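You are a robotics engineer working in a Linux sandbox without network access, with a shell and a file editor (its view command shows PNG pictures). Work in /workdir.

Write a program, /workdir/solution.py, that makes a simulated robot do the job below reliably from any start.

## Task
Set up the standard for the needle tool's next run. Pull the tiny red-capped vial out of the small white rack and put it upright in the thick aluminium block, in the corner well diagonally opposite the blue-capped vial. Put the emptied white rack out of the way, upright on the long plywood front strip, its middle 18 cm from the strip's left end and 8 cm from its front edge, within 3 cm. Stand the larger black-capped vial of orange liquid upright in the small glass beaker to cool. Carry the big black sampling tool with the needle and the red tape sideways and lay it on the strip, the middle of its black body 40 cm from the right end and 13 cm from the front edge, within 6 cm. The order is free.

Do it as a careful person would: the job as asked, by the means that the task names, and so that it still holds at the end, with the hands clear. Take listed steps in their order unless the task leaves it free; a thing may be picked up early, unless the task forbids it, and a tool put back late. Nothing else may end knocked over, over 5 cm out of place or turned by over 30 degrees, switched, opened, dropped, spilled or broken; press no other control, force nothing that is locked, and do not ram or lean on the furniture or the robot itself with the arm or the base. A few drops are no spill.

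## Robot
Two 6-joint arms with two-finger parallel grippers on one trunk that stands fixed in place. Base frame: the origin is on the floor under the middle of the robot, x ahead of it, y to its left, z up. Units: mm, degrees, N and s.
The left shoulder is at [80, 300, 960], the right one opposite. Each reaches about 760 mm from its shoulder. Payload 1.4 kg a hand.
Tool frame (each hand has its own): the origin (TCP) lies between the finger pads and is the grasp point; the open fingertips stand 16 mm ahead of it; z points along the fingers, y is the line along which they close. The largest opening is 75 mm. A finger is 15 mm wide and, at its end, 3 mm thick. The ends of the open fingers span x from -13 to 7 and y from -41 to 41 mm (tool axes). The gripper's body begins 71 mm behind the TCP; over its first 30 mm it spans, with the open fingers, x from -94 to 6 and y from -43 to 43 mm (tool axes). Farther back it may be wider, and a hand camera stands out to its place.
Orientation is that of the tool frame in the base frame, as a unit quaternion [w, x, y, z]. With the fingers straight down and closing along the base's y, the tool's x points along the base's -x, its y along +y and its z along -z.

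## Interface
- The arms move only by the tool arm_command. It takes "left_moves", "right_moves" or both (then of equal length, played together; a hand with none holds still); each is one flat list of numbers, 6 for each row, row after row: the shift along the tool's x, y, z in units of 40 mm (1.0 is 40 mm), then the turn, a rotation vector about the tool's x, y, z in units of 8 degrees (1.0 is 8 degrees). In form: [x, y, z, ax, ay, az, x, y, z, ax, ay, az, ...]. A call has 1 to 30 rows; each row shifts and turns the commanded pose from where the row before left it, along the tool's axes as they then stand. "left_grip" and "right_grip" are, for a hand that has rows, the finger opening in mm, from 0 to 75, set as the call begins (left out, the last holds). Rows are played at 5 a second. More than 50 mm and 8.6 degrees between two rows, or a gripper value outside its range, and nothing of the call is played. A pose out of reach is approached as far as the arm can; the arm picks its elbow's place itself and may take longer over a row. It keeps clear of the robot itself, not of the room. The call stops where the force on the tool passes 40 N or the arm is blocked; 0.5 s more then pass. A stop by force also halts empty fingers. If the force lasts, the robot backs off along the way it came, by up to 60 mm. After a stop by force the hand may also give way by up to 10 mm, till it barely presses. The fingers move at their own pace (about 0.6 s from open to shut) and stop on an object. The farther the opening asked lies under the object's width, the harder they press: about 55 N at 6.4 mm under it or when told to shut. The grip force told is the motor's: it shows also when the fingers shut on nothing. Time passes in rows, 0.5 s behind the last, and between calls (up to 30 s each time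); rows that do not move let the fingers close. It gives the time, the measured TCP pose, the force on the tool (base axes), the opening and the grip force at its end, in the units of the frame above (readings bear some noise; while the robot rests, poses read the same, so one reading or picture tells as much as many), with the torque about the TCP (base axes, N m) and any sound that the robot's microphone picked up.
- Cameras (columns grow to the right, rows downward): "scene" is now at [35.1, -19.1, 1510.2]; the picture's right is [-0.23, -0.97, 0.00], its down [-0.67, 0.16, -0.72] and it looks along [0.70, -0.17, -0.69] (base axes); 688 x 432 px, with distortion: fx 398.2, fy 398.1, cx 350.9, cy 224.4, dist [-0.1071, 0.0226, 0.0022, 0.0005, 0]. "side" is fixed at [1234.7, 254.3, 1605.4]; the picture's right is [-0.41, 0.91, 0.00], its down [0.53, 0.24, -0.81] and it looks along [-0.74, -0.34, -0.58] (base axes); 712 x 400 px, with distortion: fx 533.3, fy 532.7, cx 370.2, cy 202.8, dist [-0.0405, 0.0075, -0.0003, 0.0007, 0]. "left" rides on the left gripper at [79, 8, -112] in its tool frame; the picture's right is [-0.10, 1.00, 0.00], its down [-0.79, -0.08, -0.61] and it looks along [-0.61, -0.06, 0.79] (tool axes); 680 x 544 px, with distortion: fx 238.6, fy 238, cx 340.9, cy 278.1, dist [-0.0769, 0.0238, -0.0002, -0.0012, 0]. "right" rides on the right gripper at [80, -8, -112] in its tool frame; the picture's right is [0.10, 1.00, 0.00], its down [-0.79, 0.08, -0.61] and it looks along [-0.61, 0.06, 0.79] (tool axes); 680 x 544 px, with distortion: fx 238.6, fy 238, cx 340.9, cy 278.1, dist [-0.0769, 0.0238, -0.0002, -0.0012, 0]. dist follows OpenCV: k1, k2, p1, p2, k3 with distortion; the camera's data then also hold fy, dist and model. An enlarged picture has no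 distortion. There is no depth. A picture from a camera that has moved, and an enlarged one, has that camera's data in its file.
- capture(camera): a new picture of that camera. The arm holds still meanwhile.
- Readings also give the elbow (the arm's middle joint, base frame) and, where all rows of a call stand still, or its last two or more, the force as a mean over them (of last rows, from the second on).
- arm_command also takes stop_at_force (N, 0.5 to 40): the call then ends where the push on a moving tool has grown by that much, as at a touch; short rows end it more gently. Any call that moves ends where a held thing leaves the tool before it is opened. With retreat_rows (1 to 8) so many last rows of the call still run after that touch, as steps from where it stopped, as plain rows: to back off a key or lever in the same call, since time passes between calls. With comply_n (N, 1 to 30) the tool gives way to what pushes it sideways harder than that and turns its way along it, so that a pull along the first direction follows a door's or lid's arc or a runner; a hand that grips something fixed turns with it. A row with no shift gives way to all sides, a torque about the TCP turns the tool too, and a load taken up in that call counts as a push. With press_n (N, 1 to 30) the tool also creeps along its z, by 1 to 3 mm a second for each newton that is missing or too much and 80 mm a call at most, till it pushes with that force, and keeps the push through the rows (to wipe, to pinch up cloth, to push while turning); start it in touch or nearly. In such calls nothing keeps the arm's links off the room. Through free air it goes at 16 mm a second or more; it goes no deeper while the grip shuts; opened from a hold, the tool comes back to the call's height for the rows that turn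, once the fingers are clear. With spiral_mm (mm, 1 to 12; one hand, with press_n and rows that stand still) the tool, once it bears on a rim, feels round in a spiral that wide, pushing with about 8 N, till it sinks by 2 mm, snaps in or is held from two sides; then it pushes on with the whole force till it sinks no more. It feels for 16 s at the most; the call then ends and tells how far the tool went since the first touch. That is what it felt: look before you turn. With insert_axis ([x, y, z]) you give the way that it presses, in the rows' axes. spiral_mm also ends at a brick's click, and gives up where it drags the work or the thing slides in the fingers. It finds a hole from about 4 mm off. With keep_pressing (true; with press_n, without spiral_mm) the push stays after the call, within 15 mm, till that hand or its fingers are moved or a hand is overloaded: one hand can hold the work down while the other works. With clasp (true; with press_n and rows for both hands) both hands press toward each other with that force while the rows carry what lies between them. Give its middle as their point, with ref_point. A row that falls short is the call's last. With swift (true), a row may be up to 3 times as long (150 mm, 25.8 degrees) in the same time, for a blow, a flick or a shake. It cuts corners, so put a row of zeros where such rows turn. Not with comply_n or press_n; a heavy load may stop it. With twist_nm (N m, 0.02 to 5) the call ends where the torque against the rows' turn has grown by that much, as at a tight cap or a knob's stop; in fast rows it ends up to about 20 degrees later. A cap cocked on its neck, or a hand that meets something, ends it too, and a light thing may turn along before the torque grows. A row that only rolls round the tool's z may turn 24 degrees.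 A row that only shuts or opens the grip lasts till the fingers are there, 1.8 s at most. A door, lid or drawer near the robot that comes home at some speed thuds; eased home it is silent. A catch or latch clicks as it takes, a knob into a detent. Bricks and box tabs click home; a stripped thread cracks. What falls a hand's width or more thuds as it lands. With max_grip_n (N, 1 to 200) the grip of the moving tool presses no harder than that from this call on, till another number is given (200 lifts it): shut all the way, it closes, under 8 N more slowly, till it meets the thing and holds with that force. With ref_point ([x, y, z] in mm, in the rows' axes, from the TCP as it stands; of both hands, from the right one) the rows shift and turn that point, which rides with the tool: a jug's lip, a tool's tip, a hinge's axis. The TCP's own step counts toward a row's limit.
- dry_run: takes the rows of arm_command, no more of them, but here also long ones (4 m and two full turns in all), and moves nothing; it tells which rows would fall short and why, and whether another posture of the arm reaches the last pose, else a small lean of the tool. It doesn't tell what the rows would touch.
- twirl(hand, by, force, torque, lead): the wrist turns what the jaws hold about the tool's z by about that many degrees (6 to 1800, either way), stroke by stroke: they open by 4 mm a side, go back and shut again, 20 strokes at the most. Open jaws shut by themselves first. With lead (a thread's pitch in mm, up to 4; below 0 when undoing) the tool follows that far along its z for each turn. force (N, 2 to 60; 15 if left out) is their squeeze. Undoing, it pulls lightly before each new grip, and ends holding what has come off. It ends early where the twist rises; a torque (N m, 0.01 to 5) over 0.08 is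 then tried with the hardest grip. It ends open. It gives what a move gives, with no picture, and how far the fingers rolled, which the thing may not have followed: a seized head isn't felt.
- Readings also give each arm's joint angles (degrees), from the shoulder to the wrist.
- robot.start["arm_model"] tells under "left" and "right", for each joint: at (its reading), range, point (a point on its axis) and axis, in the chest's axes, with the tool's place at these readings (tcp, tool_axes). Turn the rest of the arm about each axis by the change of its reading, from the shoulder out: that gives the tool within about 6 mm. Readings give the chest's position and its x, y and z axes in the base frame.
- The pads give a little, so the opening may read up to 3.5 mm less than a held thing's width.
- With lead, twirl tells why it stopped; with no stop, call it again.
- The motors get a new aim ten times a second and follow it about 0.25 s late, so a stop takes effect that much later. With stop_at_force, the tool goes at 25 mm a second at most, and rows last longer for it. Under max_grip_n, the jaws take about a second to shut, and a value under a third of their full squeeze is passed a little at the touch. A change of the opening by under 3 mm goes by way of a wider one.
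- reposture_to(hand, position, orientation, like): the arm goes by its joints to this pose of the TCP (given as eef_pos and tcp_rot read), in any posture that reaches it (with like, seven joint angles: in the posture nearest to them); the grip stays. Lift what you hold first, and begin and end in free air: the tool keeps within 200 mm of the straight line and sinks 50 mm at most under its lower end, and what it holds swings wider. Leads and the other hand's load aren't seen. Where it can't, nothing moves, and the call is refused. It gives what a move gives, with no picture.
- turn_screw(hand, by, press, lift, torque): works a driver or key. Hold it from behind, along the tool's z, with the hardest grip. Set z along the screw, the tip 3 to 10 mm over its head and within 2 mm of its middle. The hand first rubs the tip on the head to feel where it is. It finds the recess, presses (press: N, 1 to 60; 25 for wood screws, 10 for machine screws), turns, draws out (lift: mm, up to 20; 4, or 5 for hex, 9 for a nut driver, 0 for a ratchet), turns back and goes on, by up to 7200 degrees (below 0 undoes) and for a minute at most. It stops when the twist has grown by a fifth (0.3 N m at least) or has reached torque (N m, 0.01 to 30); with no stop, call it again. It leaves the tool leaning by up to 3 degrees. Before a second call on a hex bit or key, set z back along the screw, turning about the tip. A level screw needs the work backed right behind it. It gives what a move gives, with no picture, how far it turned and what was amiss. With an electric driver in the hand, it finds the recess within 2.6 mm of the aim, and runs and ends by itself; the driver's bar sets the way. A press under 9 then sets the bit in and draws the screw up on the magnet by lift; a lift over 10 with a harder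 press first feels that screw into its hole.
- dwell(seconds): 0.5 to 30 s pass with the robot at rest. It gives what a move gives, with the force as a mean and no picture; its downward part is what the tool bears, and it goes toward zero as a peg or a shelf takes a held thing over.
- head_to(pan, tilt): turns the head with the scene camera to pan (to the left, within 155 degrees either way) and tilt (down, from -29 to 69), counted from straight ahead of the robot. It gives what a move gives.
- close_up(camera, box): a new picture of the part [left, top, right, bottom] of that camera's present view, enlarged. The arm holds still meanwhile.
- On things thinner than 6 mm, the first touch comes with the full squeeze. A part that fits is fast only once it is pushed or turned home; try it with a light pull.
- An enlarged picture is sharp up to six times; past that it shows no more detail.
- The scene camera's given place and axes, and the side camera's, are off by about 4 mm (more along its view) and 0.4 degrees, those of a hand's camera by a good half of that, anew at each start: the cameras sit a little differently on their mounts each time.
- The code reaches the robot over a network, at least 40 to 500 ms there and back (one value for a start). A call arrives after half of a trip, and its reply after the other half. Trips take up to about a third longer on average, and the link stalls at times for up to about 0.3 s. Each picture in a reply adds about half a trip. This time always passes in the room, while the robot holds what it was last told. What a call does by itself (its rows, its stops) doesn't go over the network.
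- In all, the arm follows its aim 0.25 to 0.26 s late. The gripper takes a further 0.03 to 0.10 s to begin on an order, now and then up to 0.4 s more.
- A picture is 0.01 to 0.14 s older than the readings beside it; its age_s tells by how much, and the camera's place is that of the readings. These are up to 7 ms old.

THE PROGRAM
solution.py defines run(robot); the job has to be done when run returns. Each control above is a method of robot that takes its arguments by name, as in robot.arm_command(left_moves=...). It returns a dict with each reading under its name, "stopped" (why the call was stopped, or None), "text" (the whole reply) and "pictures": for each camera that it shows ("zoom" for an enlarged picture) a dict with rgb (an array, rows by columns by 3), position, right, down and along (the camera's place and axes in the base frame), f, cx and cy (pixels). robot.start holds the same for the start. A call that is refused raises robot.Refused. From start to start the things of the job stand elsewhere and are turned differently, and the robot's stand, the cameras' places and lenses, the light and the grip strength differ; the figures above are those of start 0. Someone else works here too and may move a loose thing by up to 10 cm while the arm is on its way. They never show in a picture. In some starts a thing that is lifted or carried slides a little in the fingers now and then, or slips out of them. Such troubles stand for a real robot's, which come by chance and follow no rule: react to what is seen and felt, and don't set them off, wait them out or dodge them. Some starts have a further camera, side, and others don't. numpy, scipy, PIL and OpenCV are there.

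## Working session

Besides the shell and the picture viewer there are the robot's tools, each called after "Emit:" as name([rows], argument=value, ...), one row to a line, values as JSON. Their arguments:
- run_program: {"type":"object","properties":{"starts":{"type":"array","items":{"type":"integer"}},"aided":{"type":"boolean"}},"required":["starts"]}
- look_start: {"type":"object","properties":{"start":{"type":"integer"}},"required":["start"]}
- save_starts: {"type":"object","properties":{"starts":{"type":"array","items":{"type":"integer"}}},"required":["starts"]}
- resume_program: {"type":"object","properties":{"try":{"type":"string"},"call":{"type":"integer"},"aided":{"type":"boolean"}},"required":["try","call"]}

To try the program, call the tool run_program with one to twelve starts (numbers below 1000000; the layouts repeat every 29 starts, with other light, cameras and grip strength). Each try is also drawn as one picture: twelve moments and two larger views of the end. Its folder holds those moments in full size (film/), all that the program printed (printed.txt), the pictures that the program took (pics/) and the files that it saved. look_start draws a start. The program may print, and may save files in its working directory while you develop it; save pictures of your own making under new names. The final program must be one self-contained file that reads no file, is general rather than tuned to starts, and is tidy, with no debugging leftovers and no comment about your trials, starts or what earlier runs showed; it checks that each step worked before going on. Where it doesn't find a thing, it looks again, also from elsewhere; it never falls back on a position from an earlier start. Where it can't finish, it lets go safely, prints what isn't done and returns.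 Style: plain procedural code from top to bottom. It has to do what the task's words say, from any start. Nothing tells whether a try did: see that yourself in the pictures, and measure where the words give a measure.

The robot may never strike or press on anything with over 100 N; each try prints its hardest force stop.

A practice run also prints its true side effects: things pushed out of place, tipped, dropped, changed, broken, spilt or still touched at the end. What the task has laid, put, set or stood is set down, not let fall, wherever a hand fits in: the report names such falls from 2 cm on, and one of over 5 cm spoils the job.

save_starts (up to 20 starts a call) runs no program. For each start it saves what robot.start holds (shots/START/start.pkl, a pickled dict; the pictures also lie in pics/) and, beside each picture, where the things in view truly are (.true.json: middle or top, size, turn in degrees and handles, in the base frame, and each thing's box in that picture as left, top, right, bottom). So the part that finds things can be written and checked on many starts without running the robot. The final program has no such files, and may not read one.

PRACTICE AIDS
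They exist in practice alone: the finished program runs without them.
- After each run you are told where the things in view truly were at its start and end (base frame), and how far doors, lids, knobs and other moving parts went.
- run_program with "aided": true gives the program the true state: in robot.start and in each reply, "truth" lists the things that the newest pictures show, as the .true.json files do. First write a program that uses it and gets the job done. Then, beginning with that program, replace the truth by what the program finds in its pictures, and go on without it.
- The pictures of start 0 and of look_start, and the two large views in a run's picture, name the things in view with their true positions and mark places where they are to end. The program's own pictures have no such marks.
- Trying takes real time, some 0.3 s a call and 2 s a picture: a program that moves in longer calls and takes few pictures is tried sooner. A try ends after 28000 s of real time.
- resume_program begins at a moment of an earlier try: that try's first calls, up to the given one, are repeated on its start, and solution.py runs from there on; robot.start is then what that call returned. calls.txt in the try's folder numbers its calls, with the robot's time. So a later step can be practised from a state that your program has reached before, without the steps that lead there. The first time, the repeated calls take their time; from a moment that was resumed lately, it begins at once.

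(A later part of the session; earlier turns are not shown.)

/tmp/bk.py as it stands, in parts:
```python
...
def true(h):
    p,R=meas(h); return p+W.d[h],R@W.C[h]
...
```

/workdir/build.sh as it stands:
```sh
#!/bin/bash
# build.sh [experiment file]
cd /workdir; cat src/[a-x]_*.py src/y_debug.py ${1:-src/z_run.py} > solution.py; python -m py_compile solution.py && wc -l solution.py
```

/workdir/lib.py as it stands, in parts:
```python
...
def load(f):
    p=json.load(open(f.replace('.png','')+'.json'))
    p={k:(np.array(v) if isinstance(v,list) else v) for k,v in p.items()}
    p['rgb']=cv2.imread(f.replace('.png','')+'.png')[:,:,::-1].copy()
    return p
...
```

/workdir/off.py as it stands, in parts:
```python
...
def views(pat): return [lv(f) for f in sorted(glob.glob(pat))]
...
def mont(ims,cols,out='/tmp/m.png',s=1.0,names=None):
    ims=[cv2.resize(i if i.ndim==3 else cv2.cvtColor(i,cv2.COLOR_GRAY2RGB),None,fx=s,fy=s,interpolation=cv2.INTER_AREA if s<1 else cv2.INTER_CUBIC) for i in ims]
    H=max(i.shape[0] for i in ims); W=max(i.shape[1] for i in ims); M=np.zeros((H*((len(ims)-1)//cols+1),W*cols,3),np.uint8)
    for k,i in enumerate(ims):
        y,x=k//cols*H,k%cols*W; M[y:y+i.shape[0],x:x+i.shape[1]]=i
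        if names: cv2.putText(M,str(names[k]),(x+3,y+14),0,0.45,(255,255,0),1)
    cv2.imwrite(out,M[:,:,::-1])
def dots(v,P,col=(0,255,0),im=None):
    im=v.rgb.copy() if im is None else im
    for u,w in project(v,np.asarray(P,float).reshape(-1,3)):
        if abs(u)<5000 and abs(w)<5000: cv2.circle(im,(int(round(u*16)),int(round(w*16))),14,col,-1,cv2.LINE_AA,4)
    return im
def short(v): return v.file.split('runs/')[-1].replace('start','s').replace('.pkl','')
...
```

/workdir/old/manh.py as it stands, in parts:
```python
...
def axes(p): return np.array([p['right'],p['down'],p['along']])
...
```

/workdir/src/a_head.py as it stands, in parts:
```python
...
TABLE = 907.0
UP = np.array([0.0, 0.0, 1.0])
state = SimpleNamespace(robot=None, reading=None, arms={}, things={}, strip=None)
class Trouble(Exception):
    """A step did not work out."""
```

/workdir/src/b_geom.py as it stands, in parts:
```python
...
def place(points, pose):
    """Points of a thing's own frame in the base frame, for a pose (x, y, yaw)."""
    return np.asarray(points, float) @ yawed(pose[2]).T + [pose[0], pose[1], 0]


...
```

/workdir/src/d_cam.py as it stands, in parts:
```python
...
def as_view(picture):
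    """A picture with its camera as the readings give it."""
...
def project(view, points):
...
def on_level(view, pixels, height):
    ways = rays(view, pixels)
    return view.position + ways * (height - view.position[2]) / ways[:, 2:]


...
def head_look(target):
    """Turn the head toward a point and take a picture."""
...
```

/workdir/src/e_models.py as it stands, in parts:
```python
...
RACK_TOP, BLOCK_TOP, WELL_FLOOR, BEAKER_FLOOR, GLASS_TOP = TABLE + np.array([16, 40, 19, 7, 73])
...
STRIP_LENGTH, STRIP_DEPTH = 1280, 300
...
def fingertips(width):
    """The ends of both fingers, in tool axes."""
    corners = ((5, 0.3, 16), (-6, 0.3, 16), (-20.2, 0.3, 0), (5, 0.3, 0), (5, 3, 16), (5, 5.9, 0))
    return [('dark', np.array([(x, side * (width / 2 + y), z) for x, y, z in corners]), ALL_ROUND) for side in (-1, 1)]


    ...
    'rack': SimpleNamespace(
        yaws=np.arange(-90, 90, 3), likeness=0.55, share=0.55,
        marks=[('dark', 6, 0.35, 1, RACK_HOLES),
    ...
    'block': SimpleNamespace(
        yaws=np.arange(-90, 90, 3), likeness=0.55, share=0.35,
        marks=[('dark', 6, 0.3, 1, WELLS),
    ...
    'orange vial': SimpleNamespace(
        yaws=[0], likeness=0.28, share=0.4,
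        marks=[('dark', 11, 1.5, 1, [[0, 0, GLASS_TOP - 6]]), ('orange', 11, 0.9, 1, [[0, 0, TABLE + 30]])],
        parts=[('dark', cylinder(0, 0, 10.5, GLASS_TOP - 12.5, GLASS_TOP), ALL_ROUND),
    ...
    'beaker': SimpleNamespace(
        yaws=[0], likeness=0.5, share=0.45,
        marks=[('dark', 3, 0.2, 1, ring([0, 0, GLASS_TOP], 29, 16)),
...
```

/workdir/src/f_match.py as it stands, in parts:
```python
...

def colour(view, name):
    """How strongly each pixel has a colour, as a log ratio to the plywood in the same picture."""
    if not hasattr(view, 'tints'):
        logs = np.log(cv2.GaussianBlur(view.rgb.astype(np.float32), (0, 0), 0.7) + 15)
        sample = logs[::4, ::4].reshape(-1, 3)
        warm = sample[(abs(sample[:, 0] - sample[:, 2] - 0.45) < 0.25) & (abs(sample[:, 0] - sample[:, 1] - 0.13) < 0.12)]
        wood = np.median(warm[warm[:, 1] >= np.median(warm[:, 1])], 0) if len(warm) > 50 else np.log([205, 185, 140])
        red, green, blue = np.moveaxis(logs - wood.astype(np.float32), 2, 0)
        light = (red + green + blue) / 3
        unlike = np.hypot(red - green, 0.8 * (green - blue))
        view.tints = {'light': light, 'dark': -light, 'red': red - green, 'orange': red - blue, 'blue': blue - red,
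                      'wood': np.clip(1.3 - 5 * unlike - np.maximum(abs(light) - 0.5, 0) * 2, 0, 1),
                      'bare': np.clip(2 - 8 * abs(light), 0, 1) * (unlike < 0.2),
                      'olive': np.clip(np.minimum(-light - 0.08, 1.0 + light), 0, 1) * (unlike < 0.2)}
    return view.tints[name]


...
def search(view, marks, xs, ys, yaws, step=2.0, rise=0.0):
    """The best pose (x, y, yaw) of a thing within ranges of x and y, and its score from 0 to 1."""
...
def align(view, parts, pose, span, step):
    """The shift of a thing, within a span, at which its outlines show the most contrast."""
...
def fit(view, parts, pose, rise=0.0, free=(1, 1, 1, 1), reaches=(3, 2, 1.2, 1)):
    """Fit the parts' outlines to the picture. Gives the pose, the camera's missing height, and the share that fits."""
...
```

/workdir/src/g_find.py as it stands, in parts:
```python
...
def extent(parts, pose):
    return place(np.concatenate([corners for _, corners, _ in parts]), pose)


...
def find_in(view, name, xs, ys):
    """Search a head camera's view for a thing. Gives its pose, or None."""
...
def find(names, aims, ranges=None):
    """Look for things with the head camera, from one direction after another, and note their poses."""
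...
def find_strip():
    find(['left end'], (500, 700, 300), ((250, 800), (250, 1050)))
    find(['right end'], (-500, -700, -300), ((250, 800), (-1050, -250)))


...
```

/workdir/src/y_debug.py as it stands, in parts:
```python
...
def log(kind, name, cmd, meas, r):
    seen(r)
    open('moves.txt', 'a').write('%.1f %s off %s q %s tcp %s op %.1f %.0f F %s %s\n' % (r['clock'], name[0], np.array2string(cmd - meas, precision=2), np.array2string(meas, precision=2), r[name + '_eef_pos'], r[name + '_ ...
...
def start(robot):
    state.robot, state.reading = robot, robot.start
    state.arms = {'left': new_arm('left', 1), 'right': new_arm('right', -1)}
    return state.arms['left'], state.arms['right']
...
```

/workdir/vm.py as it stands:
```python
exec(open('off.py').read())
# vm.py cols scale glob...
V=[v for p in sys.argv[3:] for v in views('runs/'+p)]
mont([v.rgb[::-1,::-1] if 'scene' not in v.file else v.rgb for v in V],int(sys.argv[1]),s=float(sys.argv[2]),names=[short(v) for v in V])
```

```bash
cd /workdir; python - <<'E'
def sub(f,a,b,n=1):
    s=open(f).read(); assert s.count(a)>=1,(f,a); open(f,'w').write(s.replace(a,b))
sub('src/f_match.py',"""def colour(view, name):
""","""def plywood_colour(view, logs):
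    \"\"\"The usual colour of the yellowish pixels on the bench before the robot.\"\"\"
    rows, columns = np.mgrid[:logs.shape[0]:5, :logs.shape[1]:5].reshape(2, -1)
    sample, spots = logs[rows, columns], on_level(view, np.c_[columns, rows], TABLE)
    red, green, blue = sample.T
    yellowish = (abs(red - green - 0.08) < 0.15) & (abs(green - blue - 0.3) < 0.17) & (green > 4.7)
    for chosen in (yellowish & (abs(spots[:, 0] - 620) < 150) & (abs(spots[:, 1]) < 700), yellowish):
        if chosen.sum() > 60:
            return np.median(sample[chosen & (green >= np.quantile(green[chosen], 0.3))], 0)
    return np.log([240, 220, 170], dtype=np.float32)


def colour(view, name):
""")
sub('src/f_match.py',"""        sample = logs[::4, ::4].reshape(-1, 3)
        warm = sample[(abs(sample[:, 0] - sample[:, 2] - 0.45) < 0.25) & (abs(sample[:, 0] - sample[:, 1] - 0.13) < 0.12)]
        wood = np.median(warm[warm[:, 1] >= np.median(warm[:, 1])], 0) if len(warm) > 50 else np.log([205, 185, 140])
        red, green, blue = np.moveaxis(logs - wood.astype(np.float32), 2, 0)
""","""        red, green, blue = np.moveaxis(logs - plywood_colour(view, logs), 2, 0)
""")
E
cat > t15.py <<'E'
exec(open('off.py').read())
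import json
# regression of the wide search on the start pictures and on the survey pictures of runs
res={}
def true_xy(n): return np.zeros(2)
def say(*a,level=1): res['last']=a
def tru(T,n):
    w=np.array(T['front right well of the vial block']['top'][:2])
    if n=='left end': return w+[-133,455]
    if n=='right end': return w+[-133,-825]
    if n=='block': return w+[27,45]
    t=T.get({'rack':'white vial rack','orange vial':'reaction vial','beaker':'small beaker','tool body':'needle sampling tool'}[n])
    if not t: return None
    return place([10.2,56.6,0],[*t['centre'][:2],t['yaw']])[:2] if n=='tool body' else np.array(t['centre'][:2])
V=[]
for k in range(40):
    v=as_view(pickle.load(open('shots/%d/start.pkl'%k,'rb'))['pictures']['scene']); v.name='s%d'%k
    v.truth={t['name']:t for t in json.load(open('shots/%d/pics/000_scene.true.json'%k))['things']}; V.append(v)
for v in views('runs/*/v*survey_scene.pkl'):
    v.name=short(v); v.__dict__.pop('tints',None)
    if 'front right well of the vial block' in v.truth: V.append(v)
names=sys.argv[1].split(',')
for n in names:
    good=[];bad=[];off=[]
    for v in V:
        T=v.truth; t=tru(T,n)
        if t is None: continue
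        px=project(v,np.r_[t,TABLE+20]); vis=(30<px[0]<658)&(30<px[1]<402)
        l,r=tru(T,'left end'),tru(T,'right end')
        rg={'left end':((250,800),(250,1050)),'right end':((250,800),(-1050,-250))}.get(n,((l[0],l[0]+300),(r[1],l[1])))
        p=find_in(v,n,*rg); _,_,pose,sc,sh,_=res['last']; e=np.linalg.norm(pose[:2]-t)
        if e<(25 if n=='tool body' else 18): good.append((sc,sh,e,p is not None,v.name))
        else: (bad if vis else off).append((round(float(sc),2),round(float(sh),2),int(e),p is not None,v.name))
    g=np.array([x[:3] for x in good]); np.set_printoptions(precision=2)
    print(n,len(good),'score',np.percentile(g[:,0],[0,10,50]),'share',np.percentile(g[:,1],[0,10,50]),'err',np.percentile(g[:,2],[50,90,100]),'rejected',[x[4] for x in good if not x[3]])
    print('   wrong visible',bad[:12]); print('   not visible: max',max(off,default=None),'accepted',[x for x in off if x[3]])
E
(python t15.py "left end,right end,orange vial,beaker" > /tmp/a.txt 2>&1 &  python t15.py "rack,block,tool body" > /tmp/b.txt 2>&1; wait); cat /tmp/a.txt /tmp/b.txt
```

```text
left end 39 score [0.68 0.9  0.97] share [0.47 0.55 0.81] err [ 5.32 11.9  17.89] rejected ['s14']
   wrong visible [(0.74, 0.51, 246, True, 's2'), (0.71, 0.49, 287, False, 's3'), (0.82, 0.65, 252, True, 's5'), (0.76, 0.5, 203, True, 's6'), (0.9, 0.24, 182, False, 's8'), (0.86, 0.26, 220, False, 's11'), (0.75, 0.45, 194, False, 's13'), (0.87, 0.61, 309, True, 's18'), (0.9, 0.19, 154, False, 's20'), (0.81, 0.15, 196, False, 's24'), (0.75, 0.54, 247, True, 's26'), (0.82, 0.24, 187, False, 's27')]
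   not visible: max (1.0, 0.61, 164, True, '010_s15/v005_survey_scene') accepted [(0.91, 0.51, 291, True, 's28'), (1.0, 0.58, 170, True, '009_s0/v005_survey_scene'), (1.0, 0.61, 164, True, '010_s15/v005_survey_scene'), (0.65, 0.54, 231, True, '010_s16/v005_survey_scene'), (0.95, 0.57, 227, True, '010_s22/v005_survey_scene'), (0.85, 0.51, 293, True, '010_s28/v005_survey_scene'), (0.87, 0.66, 102, True, '017_s3/v003_survey_scene')]
right end 20 score [0.69 0.69 0.81] share [0.75 0.75 0.81] err [ 6.83  9.97 11.18] rejected []
   wrong visible [(0.8, 0.66, 450, True, 's0'), (0.72, 0.56, 477, True, 's3'), (0.72, 0.19, 384, False, 's8'), (0.72, 0.27, 270, False, 's10'), (0.79, 0.34, 486, False, 's13'), (0.72, 0.28, 176, False, 's24'), (0.74, 0.62, 432, True, 's31'), (0.73, 0.67, 482, True, 's35'), (0.8, 0.15, 397, False, 's37'), (0.71, 0.26, 281, False, 's39'), (0.72, 0.51, 29, True, '017_s3/v002_survey_scene')]
   not visible: max (0.95, 0.41, 384, False, '009_s0/v000_survey_scene') accepted [(0.75, 0.56, 370, True, 's1'), (0.72, 0.61, 478, True, 's6'), (0.66, 0.61, 415, True, 's11'), (0.74, 0.55, 536, True, 's12'), (0.86, 0.51, 426, True, 's15'), (0.91, 0.52, 323, True, 's18'), (0.83, 0.61, 301, True, 's25'), (0.87, 0.63, 383, True, 's28'), (0.91, 0.68, 250, True, '010_s11/v000_survey_scene'), (0.92, 0.57, 329, True, '010_s15/v000_survey_scene'), (0.81, 0.6, 319, True, '010_s16/v000_survey_scene'), (0.92, 0.55, 324, True, '011_s0/v002_survey_scene'), (0.92, 0.56, 319, True, '012_s0/v002_survey_scene')]
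orange vial 67 score [0.36 0.4  0.45] share [0.66 0.7  0.77] err [ 6.21 11.05 16.41] rejected []
   wrong visible [(0.47, 0.43, 286, True, '017_s3/v000_survey_scene')]
   not visible: max (0.45, 0.39, 291, False, '017_s3/v002_survey_scene') accepted [(0.38, 0.41, 246, True, '011_s0/v001_survey_scene'), (0.38, 0.41, 246, True, '012_s0/v001_survey_scene'), (0.38, 0.45, 246, True, '013_s0/v001_survey_scene'), (0.29, 0.5, 535, True, '014_s16/v003_survey_scene'), (0.3, 0.43, 537, True, '015_s16/v003_survey_scene'), (0.38, 0.41, 246, True, '016_s0/v001_survey_scene')]
beaker 75 score [0.62 0.68 0.73] share [0.75 0.88 0.94] err [ 4.69  9.15 13.45] rejected []
   wrong visible []
   not visible: max (0.57, 0.5, 150, True, '017_s3/v002_survey_scene') accepted [(0.57, 0.5, 150, True, '017_s3/v002_survey_scene')]
rack 64 score [0.51 0.84 0.91] share [0.93 0.98 0.99] err [ 5.6  12.3  17.58] rejected ['s14']
   wrong visible [(0.8, 1.0, 18, True, 's32')]
   not visible: max (0.68, 0.99, 160, True, '013_s0/v001_survey_scene') accepted [(0.65, 0.99, 262, True, '010_s15/v005_survey_scene'), (0.67, 0.94, 232, True, '010_s16/v005_survey_scene'), (0.66, 0.97, 244, True, '010_s22/v005_survey_scene'), (0.68, 0.99, 160, True, '011_s0/v001_survey_scene'), (0.68, 0.98, 160, True, '012_s0/v001_survey_scene'), (0.68, 0.99, 160, True, '013_s0/v001_survey_scene'), (0.68, 0.88, 233, True, '014_s16/v003_survey_scene'), (0.67, 0.92, 252, True, '015_s16/v003_survey_scene'), (0.68, 0.98, 160, True, '016_s0/v001_survey_scene'), (0.65, 0.93, 148, True, '017_s3/v001_survey_scene')]
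block 75 score [0.91 0.95 0.98] share [0.65 0.67 0.72] err [ 4.72 10.79 14.59] rejected []
   wrong visible []
   not visible: max (0.67, 0.33, 246, False, '017_s3/v002_survey_scene') accepted []
tool body 63 score [0.61 0.72 0.76] share [0.26 0.39 0.54] err [ 6.45 16.11 23.97] rejected []
   wrong visible [(0.63, 0.26, 171, True, 's6'), (0.66, 0.37, 50, True, 's8'), (0.65, 0.29, 57, True, 's12'), (0.28, 0.22, 531, False, 's13'), (0.77, 0.35, 29, True, 's23'), (0.66, 0.2, 154, True, 's35'), (0.76, 0.44, 25, True, '010_s22/v000_survey_scene'), (0.75, 0.4, 27, True, '012_s0/v001_survey_scene'), (0.31, 0.11, 280, False, '017_s3/v000_survey_scene')]
   not visible: max (0.24, 0.37, 142, False, '016_s0/v000_survey_scene') accepted []
```

```bash
cd /workdir; cat > t16.py <<'E'
exec(open('t15.py').read().split('names=sys.argv')[0])
np.set_printoptions(precision=2)
M=[('dark', 11, 3, 1, [[0, 0, GLASS_TOP - 6]]), ('orange', 11, 3, 1, [[0, 0, TABLE + 30]]),('red', 11, 3, 1, [[0, 0, TABLE + 30]]),('dark', 0, 3, 1, [[0, 0, GLASS_TOP - 6]]), ('orange', 0, 3, 1, [[0, 0, TABLE + 30]]),('red', 0, 3, 1, [[0, 0, TABLE + 30]])]
G=[]
for v in V:
    T=v.truth; t=tru(T,'orange vial')
    if t is None: continue
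    l,r=tru(T,'left end'),tru(T,'right end')
    find_in(v,'orange vial',(l[0],l[0]+300),(r[1],l[1])); p=res['last'][2]; e=np.linalg.norm(p[:2]-t)
    vals=[3*search(v,[m],(p[0]-1,p[0]+1),(p[1]-1,p[1]+1),[0],1.0)[1] for m in M]
    if e<18: G.append(vals)
    else: print(v.name,int(e),np.array(vals))
print(np.percentile(G,[0,5,50,100],axis=0))
E
python t16.py; grep -E "sight|inspect|mount" runs/012_start0/log.txt runs/016_start0/log.txt | cut -c1-150
```

```text
011_s0/v001_survey_scene 246 [0.27 0.   0.   1.32 0.   0.  ]
012_s0/v001_survey_scene 246 [0.3  0.   0.   1.24 0.   0.  ]
013_s0/v001_survey_scene 246 [0.29 0.   0.   1.22 0.   0.  ]
014_s16/v003_survey_scene 535 [0.35 0.06 0.03 1.75 0.   0.02]
015_s16/v003_survey_scene 537 [0.49 0.07 0.04 1.78 0.   0.02]
016_s0/v001_survey_scene 246 [0.29 0.   0.   1.24 0.   0.  ]
017_s3/v000_survey_scene 286 [0.51 0.02 0.01 1.83 0.1  0.09]
017_s3/v001_survey_scene 290 [0.47 0.03 0.01 1.7  0.1  0.09]
017_s3/v002_survey_scene 291 [0.47 0.03 0.01 1.71 0.1  0.1 ]
[[0.72 0.18 0.11 0.95 0.08 0.11]
 [0.83 0.21 0.13 1.02 0.13 0.13]
 [0.92 0.31 0.17 1.13 0.22 0.2 ]
 [1.   0.41 0.23 1.35 0.43 0.29]]
runs/012_start0/log.txt:35 sight orange vial [ -7.4 -10.3  -9.8] yaw 0.0 0.57 shift [ -7.4 -10.3  -9.8]
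runs/012_start0/log.txt:40 sight orange vial [-0.8  0.7  2. ] yaw 0.0 0.55 shift [-8.2 -9.6 -7.8]
runs/012_start0/log.txt:62 sight beaker [2.4 4.5 0. ] yaw 0.0 0.62 shift [-5.9 -5.1 -7.8]
runs/012_start0/log.txt:97 inspect block [-0.9 -1.4  0.1] 1.00 0.66
runs/012_start0/log.txt:97 inspect rack [ 2.6 -0.3  0.1] 3.00 0.96
runs/012_start0/log.txt:110 sight rack [-2.4  3.4  2.5] yaw 0.2 0.93 shift [-8.3 -1.7 -5.3]
runs/012_start0/log.txt:115 sight rack [-0.2  0.1 -1.4] yaw -0.1 0.85 shift [-8.5 -1.7 -6.7]
runs/012_start0/log.txt:124 sight rack [-1.2  0.4  1.4] yaw 0.1 0.90 shift [-9.7 -1.3 -5.3]
runs/012_start0/log.txt:141 sight block [ 4.  -2.9 -4.2] yaw 0.1 0.65 shift [-5.7 -4.1 -9.5]
runs/012_start0/log.txt:154 sight block [-0.9 -2.1  0.8] yaw -0.0 0.54 shift [-6.6 -6.3 -8.8]
runs/012_start0/log.txt:164 sight block [-0.1  0.6  0.4] yaw -0.1 0.50 shift [-6.7 -5.7 -8.4]
runs/012_start0/log.txt:208 sight rack [-2.   3.4  2.2] yaw -0.4 1.00 shift [-8.7 -2.3 -6.2]
runs/012_start0/log.txt:214 sight rack [-0.3 -0.6 -0.1] yaw -0.0 0.96 shift [-9.  -2.9 -6.3]
runs/016_start0/log.txt:29 view 4 mount
runs/016_start0/log.txt:29 mount right [ 0.5  -0.46 -1.23] 0.37
runs/016_start0/log.txt:33 view 5 mount
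runs/016_start0/log.txt:33 mount right [-0.15  0.08  0.27] 0.64
runs/016_start0/log.txt:41 sight tool [ 1.4 -6.9 -4.3] yaw -0.4 0.72 shift [ 1.4 -6.9 -4.3]
runs/016_start0/log.txt:46 sight tool [ 0.6 -0.9 -0.3] yaw 0.1 0.75 shift [ 2.  -7.9 -4.6]
```

```bash
cd /workdir; python - <<'E'
def sub(f,a,b,n=1):
    s=open(f).read(); assert s.count(a)>=1,(f,a); open(f,'w').write(s.replace(a,b))
sub('src/e_models.py',"""likeness=0.28, share=0.4,
        marks=[('dark', 11, 1.5, 1, [[0, 0, GLASS_TOP - 6]]), ('orange', 11, 0.9, 1, [[0, 0, TABLE + 30]])],""","""likeness=0.55, share=0.4,
        marks=[('dark', 11, 1.0, 1, [[0, 0, GLASS_TOP - 6]]), ('orange', 11, 0.35, 1, [[0, 0, TABLE + 30]])],""")
sub('src/e_models.py',"yaws=np.arange(-90, 90, 3), likeness=0.55, share=0.55,","yaws=np.arange(-90, 90, 3), likeness=0.73, share=0.55,")
sub('src/e_models.py',"yaws=np.arange(-90, 90, 3), likeness=0.55, share=0.35,","yaws=np.arange(-90, 90, 3), likeness=0.75, share=0.35,")
sub('src/e_models.py',"yaws=[0], likeness=0.5, share=0.45,","yaws=[0], likeness=0.55, share=0.55,")
sub('src/g_find.py',"""    find(['left end'], (500, 700, 300), ((250, 800), (250, 1050)))
    find(['right end'], (-500, -700, -300), ((250, 800), (-1050, -250)))
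""","""    for aim in (350, 500, 200, 650):
        left = find_in(head_look([600, aim, TABLE]), 'left end', (300, 700), (250, 900))
        right = find_in(head_look([600, -aim, TABLE]), 'right end', (300, 700), (-1000, -400))
        if left is not None and right is not None and np.abs((left - right)[:2] - [0, STRIP_LENGTH]).max() < 35:
            state.things.update({'left end': left, 'right end': right})
            return
    raise Trouble('the strip is not to be seen')
""")
E
python t15.py "orange vial"; ./build.sh e9.py
```

```text
orange vial 69 score [0.62 0.78 0.86] share [0.   0.7  0.77] err [ 6.19 10.8  16.41] rejected ['017_s3/v001_survey_scene']
   wrong visible []
   not visible: max (0.64, 0.32, 466, False, '016_s0/v001_survey_scene') accepted []
1151 solution.py
```

Emit:
run_program(starts=[3], aided=true)

```text
start 3: the program ran to its end; ended at 98 s after 59 calls; force stops 0; side effects: sampler is still touched; picture: runs/018_start3/film.png
truly, at the start (base frame, mm): red-capped standard vial middle [682.0, 322.0, 926.0], turned -90.0 degrees; front right well of the vial block top [623.0, 95.0, 926.0], turned -90.0 degrees; reaction vial middle [530.0, 220.0, 942.0], turned -90.0 degrees; small beaker middle [521.0, 93.0, 944.0], turned -159.0 degrees; white vial rack middle [718.0, 304.0, 915.0], turned -90.0 degrees; plywood front strip top [621.0, -85.0, 907.0], turned -90.0 degrees; needle sampling tool middle [640.0, -211.0, 948.0], turned -2.0 degrees; reaction vial cap middle [530.0, 220.0, 975.0], turned -90.0 degrees; syringe plunger middle [589.0, -158.0, 931.0], slid to 0.0 (shut 0.0, open 30.0); solvent vial middle [626.0, -154.0, 961.0], turned -2.0 degrees; vial cap middle [682.0, 322.0, 942.0], turned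 -90.0 degrees; aluminum vial block middle [650.0, 140.0, 927.0], turned -90.0 degrees; sample vial middle [677.0, 185.0, 942.0], turned -90.0 degrees; solvent vial cap middle [626.0, -148.0, 961.0], turned -2.0 degrees; vial cap middle [677.0, 185.0, 958.0], turned -90.0 degrees; solvent vial middle [679.0, -156.0, 961.0], turned -2.0 degrees
truly, at the end (base frame, mm): red-capped standard vial middle [682.0, 322.0, 926.0], turned -90.0 degrees; front right well of the vial block top [623.0, 95.0, 926.0], turned -90.0 degrees; reaction vial middle [530.0, 220.0, 942.0], turned -90.0 degrees; small beaker middle [521.0, 93.0, 944.0], turned -159.0 degrees; white vial rack middle [718.0, 304.0, 915.0], turned -90.0 degrees; plywood front strip top [621.0, -85.0, 907.0], turned -90.0 degrees; needle sampling tool middle [643.0, -214.0, 954.0], turned -2.0 degrees; solvent vial middle [680.0, -159.0, 973.0], turned -3.0 degrees; solvent vial middle [627.0, -157.0, 963.0], turned -3.0 degrees; solvent vial cap middle [680.0, -153.0, 973.0], turned -3.0 degrees; solvent vial cap middle [628.0, -151.0, 963.0], turned -3.0 degrees; syringe plunger middle [597.0, -161.0, 928.0], slid to 0.0 (shut 0.0, open 30.0); open vial middle [910.0, -165.0, 965.0], turned -90.0 degrees; open vial middle [937.0, -165.0, 965.0], turned -90.0 degrees; small wrench middle [958.0, -41.0, 921.0], turned -19.0 degrees; capillary fitting middle [948.0, -10.0, 924.0], turned 1.0 degrees
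truly, parts that move: syringe plunger slides from 0 (shut) to 30 (open) mm: 0 at the start, 0 to 0 on the way, 0 at the end
```

```bash
cd /workdir; grep -v -E " view | look | travel " runs/018_start3/log.txt | cut -c1-900
```

```text
14 find left end [487.3 555.8   0.4] 0.90 0.93 [ 2.7 -5.8]
14 find right end [ 494.2 -732.5    0.7] 0.70 0.76 [-4.2  2.5]
14 find tool body [ 658.1 -148.8   -1.6] 0.80 0.54 [-5.9 -6. ]
14 find tool [ 655.3 -151.1   -1.5] 1.00 0.94 [-3.1 -3.6]
31 mount right [ 1.75 -3.11 -8.94] 0.30
36 mount right [-6.02  0.86  5.08] 0.64
36 joints 56 [ 9.2 55.1 41.9 27.5 -8.8  6. ] 500.72
43 sight tool [-8.3 -1.  -8.1] yaw 1.4 0.81 shift [-8.3 -1.  -8.1]
56 settle 5 [ 0.4 -0.9  3.5] [ 0.1 -1.3  1.7 -1.2 -0.  -0.3]
56 sight tool [-5.   6.2 -2.7] yaw -1.8 0.54 shift [-13.3   5.2 -10.8]
68 settle 5 [0.1 1.3 1.9] [-0.  -0.4  0.3  0.1 -0.3 -0.1]
72 settle 1 [0.3 0.3 0.9] [-0.  -0.5  2.  -1.3 -0.1  0. ]
72 pre 60 [-0.3 -0.3 -0.9]
72 TRUTH tool {'centre': [640.0, -211.0, 948.0], 'size': [236.0, 390.0, 83.0], 'yaw': -2.0, 'tilt': 0}
75 grip 25.70 54.00 [-0.5  0.1 -0.7] [ 0.  -0.4  1.6 -1.2 -0.3  0.1]
78 lift 5 0 True [1.7 0.4 1.9] [ 0.2 -0.2 -0. ] 46mm 7.1deg 25.70 [-7.1, -1.7, -7.7]
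78 TRUTH tool {'centre': [640.0, -212.0, 948.0], 'size': [236.0, 390.0, 83.0], 'yaw': -2.0, 'tilt': 0}
81 lift 8 5 True [1.2 0.1 2.7] [ 0.3 -0.3 -0.1] 79mm 11.3deg 25.70 [-5.8, -0.7, -9.0]
81 TRUTH tool {'centre': [640.0, -212.0, 948.0], 'size': [236.0, 390.0, 83.0], 'yaw': -2.0, 'tilt': 0}
83 lift 10 15 True [-1.9  1.5 12.1] [ 0.5 -0.5  0. ] 98mm 13.9deg 25.80 [14.6, 2.2, -8.2]
83 TRUTH tool {'centre': [638.0, -212.0, 951.0], 'size': [236.0, 390.0, 83.0], 'yaw': -2.0, 'tilt': 4}
86 lift 10 30 True [-9.5  0.8 26.1] [ 0.4 -0.4  0.1] 97mm 14.0deg 25.80 [2.2, 0.9, -9.6]
86 TRUTH tool {'centre': [635.0, -213.0, 955.0], 'size': [236.0, 390.0, 83.0], 'yaw': -2.0, 'tilt': 11}
89 lift 11 30 True [-10.9  -0.   32.3] [ 0.6 -0.7 -0.1] 101mm 15.1deg 25.80 [1.7, -0.2, -10.3]
89 TRUTH tool {'centre': [636.0, -214.0, 957.0], 'size': [236.0, 390.0, 83.0], 'yaw': -2.0, 'tilt': 15}
91 lift 12 30 True [-10.    0.   37.2] [ 0.7 -1.3  0.2] 106mm 15.9deg 25.80 [0.2, -0.6, -11.5]
91 TRUTH tool {'centre': [638.0, -213.0, 959.0], 'size': [236.0, 390.0, 83.0], 'yaw': -2.0, 'tilt': 16}
94 lift 13 30 True [-8.8  1.1 47.2] [ 0.7 -2.5 -0.1] 105mm 16.2deg 25.80 [17.8, 1.7, -5.4]
94 TRUTH tool {'centre': [641.0, -214.0, 967.0], 'size': [236.0, 390.0, 83.0], 'yaw': -2.0, 'tilt': 18}
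94 clock: 93.8
left_eef_pos: [217.2, 570.2, 1065.9]
left_tcp_rot: [0.33, -0.462, 0.801, 0.19]
left_wrist_force: [-0.7, 0.8, 0.4]
left_wrist_torque: [0.01, 0.05, -0.03]
left_opening: 75.0
left_grip_force: 0.1
left_joint angles: [-59.9, -20.1, 0.0, 110.2, 45.1, 90.0, 0.1]
left_elbow: [23.1, 237.1, 1205.7]
right_eef_pos: [716.5, -220.7, 1004.1]
right_tcp_rot: [0.492, 0.014, 0.87, -0.005]
right_wrist_force: [17.8, 1.7, -5.4]
right_wrist_torque: [-0.42, -0.16, 0.08]
right_opening: 25.8
right_grip_force: 53.9
right_joint angles: [8.7, 53.5, 0.0, 39.1, 28.8, 98.8, 5.7]
right_elbow: [290.3, -262.2, 1114.7]
right joints allow a turn about the tool's z of: [110.0, -120.0]
chest position: [0.0, -0.0, 960.2]
chest axes: [[1.0, 0.0, -0.0002], [0.0, 1.0, 0.0001], [0.0002, -0.0001, 1.0]]
head pan, tilt: [-12.5, 44.0]
98 down [-1.8 -1.5 20.5] [ 0.1 -1.2 -0.2] 20mm 1.2deg
```

```bash
cd /workdir; ls runs/018_start3 | tr '\n' ' '; python vm.py 3 0.7 '018_start3/v*mount*' '018_start3/v*tool_rightZ*' '018_start3/v*tpre*Z*' '018_start3/v*grip*'
```

```text
calls.txt film film.png log.txt moves.txt pics printed.txt solution.py v000_survey_scene.pkl v001_survey_scene.pkl v002_survey_scene.pkl v003_survey_sceneZ.pkl v004_mount_rightZ.pkl v005_mount_rightZ.pkl v006_tool_right.pkl v007_tool_rightZ.pkl v008_tool_right.pkl v009_tool_rightZ.pkl v010_tpre_right.pkl v011_tpre_rightZ.pkl v012_grip_sidesceneZ.pkl v013_lift_sidesceneZ.pkl v014_lift_sidesceneZ.pkl v015_lift_sidesceneZ.pkl v016_lift_sidesceneZ.pkl v017_lift_sidesceneZ.pkl v018_lift_sidesceneZ.pkl v019_lift_sidesceneZ.pkl 
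```

View /tmp/m.png

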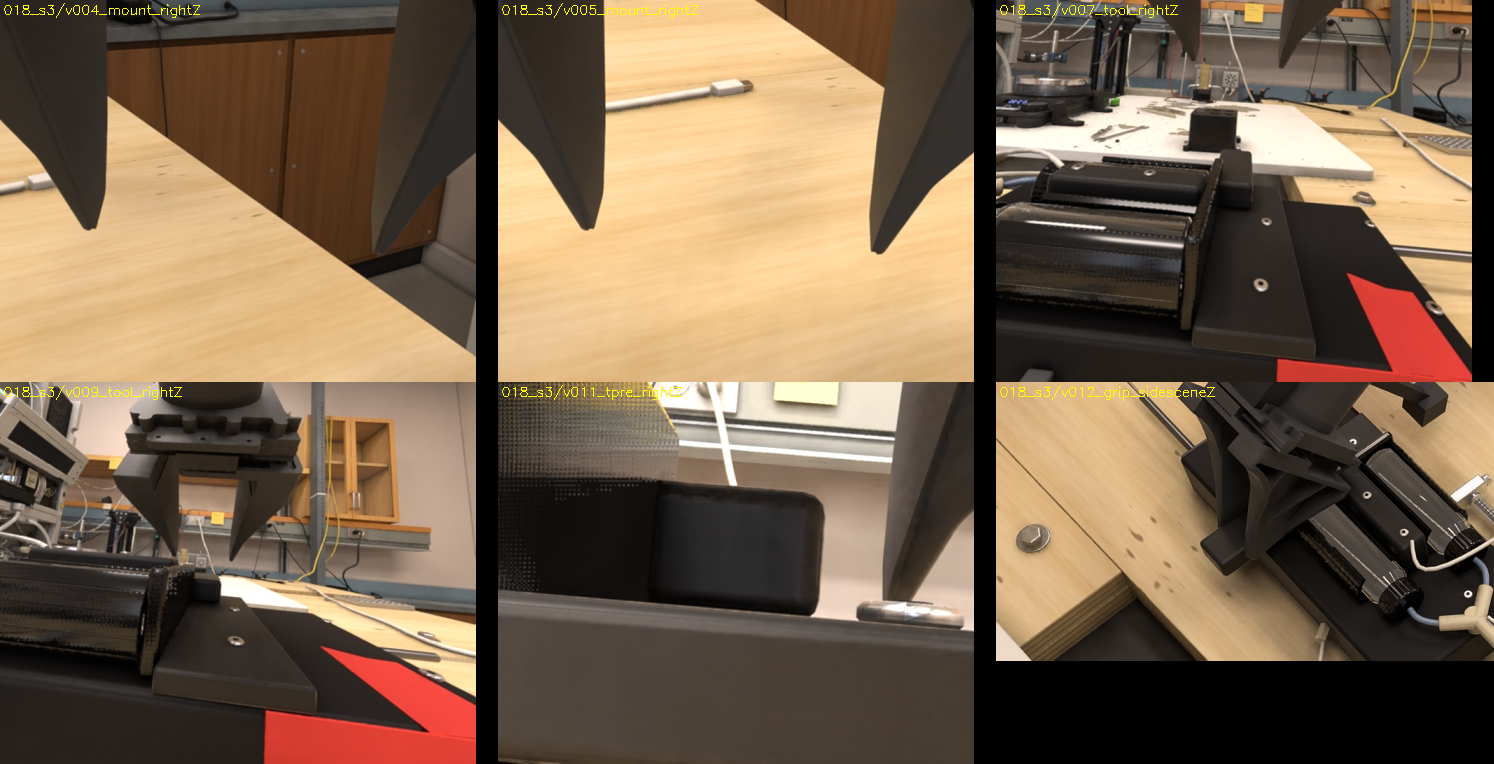

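```bash
cd /workdir; sed -n 5,14p runs/018_start3/moves.txt | cut -c1-200; cat > t17.py <<'E'
exec(open('off.py').read())
ims=[]
for v in views('runs/018_start3/v*mount*')+views('runs/016_start0/v*mount*'):
    a=v.arms['right']; tcp,axes=a['pose']; w=a['opening']; parts=fingertips(w)
    v.position,v.axes=(v.position-tcp)@axes,v.axes@axes
    im=dots(v,extent(parts,(0,0,0)),(255,0,0))
    shift=align(v,parts,np.zeros(3),7,0.7)
    pose,rise,share=fit(v,parts,np.r_[shift[:2],0],-shift[2],(1,1,0,1),(1.5,1,0.7,0.5))
    print(w,v.focal,v.position,shift,pose,rise,share)
    ims.append(dots(v,extent(parts,pose)-rise*UP,(0,255,0),im)[::-1,::-1])
mont(ims,2,s=1)
E
python t17.py
```

```text
28.8 r off [ 0.04  0.18  0.75 -0.54  0.14 -0.46] q [-33.08  46.39  33.53  71.69  -0.14   0.46] tcp [493.4, -582.5, 1011.9] op 64.9 0 F [-4.5, 2.3, -1.2] 
30.7 r off [ 0.03  0.17  0.78 -0.56  0.15 -0.48] q [-33.06  46.41  33.49  71.7   -0.15   0.48] tcp [493.5, -582.4, 1011.9] op 64.9 0 F [-2.2, 0.3, -0.2] 
34.6 r off [ 0.24 -1.02  1.66 -0.84 -0.03 -0.22] q [-25.23  46.29  32.99  80.91   0.03   0.22] tcp [494.6, -504.6, 1006.1] op 64.9 0 F [8.5, -3.6, 3.0] 
36.5 r off [ 0.13 -1.06  1.65 -0.9   0.03 -0.32] q [-25.13  46.33  33.    80.97  -0.03   0.32] tcp [494.7, -503.8, 1005.7] op 64.9 0 F [4.0, -1.0, 1.5] 
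42.6 r off [ 0.4   0.    0.37 -0.78 -0.59 -0.24] q [10.07 37.09 57.04 30.87 -9.33  7.01] tcp [653.0, -216.7, 1040.2] op 44.9 0 F [-10.5, -2.6, -4.8] 
48.8 r off [-0.02  0.4   0.4  -1.23 -0.04 -0.33] q [ 9.17 51.64 43.51 29.   -8.8   5.41] tcp [704.5, -217.5, 991.5] op 44.9 0 F [-7.1, -1.1, -0.7] 
49.8 r off [-0.02  0.54  0.58 -0.63  0.07 -0.31] q [ 9.15 51.9  43.72 27.18 -8.95  5.05] tcp [709.5, -217.7, 992.6] op 44.9 0 F [1.5, 0.1, 0.8] 
51.1 r off [-0.01  0.4   0.18 -0.07  0.08 -0.26] q [ 9.17 51.96 44.89 26.62 -8.95  5.  ] tcp [708.4, -217.7, 984.9] op 44.9 0 F [8.5, 0.9, 2.4] 
52.1 r off [ 0.   -0.3   0.87 -0.33  0.23 -0.33] q [ 9.17 52.18 44.55 26.87 -9.1   5.07] tcp [708.6, -218.0, 984.4] op 44.9 0 F [-3.6, -0.2, -1.5] 
53.2 r off [-0.   -0.8   1.16 -0.62  0.24 -0.4 ] q [ 9.22 52.1  44.65 27.16 -9.11  5.14] tcp [707.4, -217.6, 983.6] op 44.9 0 F [-1.7, -1.1, -1.3] 
64.9 [937.9 937.9] [  78.8   -7.1 -111.7] [ 2.1 -2.8 -7. ] [ 1.8 -3.1  0. ] 8.939084886610068 0.2980769230769231
64.9 [937.9 937.9] [  78.8   -7.3 -111.8] [-4.2  0.7  2.1] [-6.   0.9  0. ] -5.081554156071905 0.6382978723404256
65.1 [949.9 949.9] [  79.7   -7.6 -112.4] [ 0.7 -0.7 -2.8] [ 0.5 -0.5  0. ] 1.2269748765373358 0.37
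65.1 [949.9 949.9] [  79.8   -7.5 -112.5] [ 1.4 -0.  -2.8] [-0.1  0.1  0. ] -0.2692815956091775 0.6363636363636364
```

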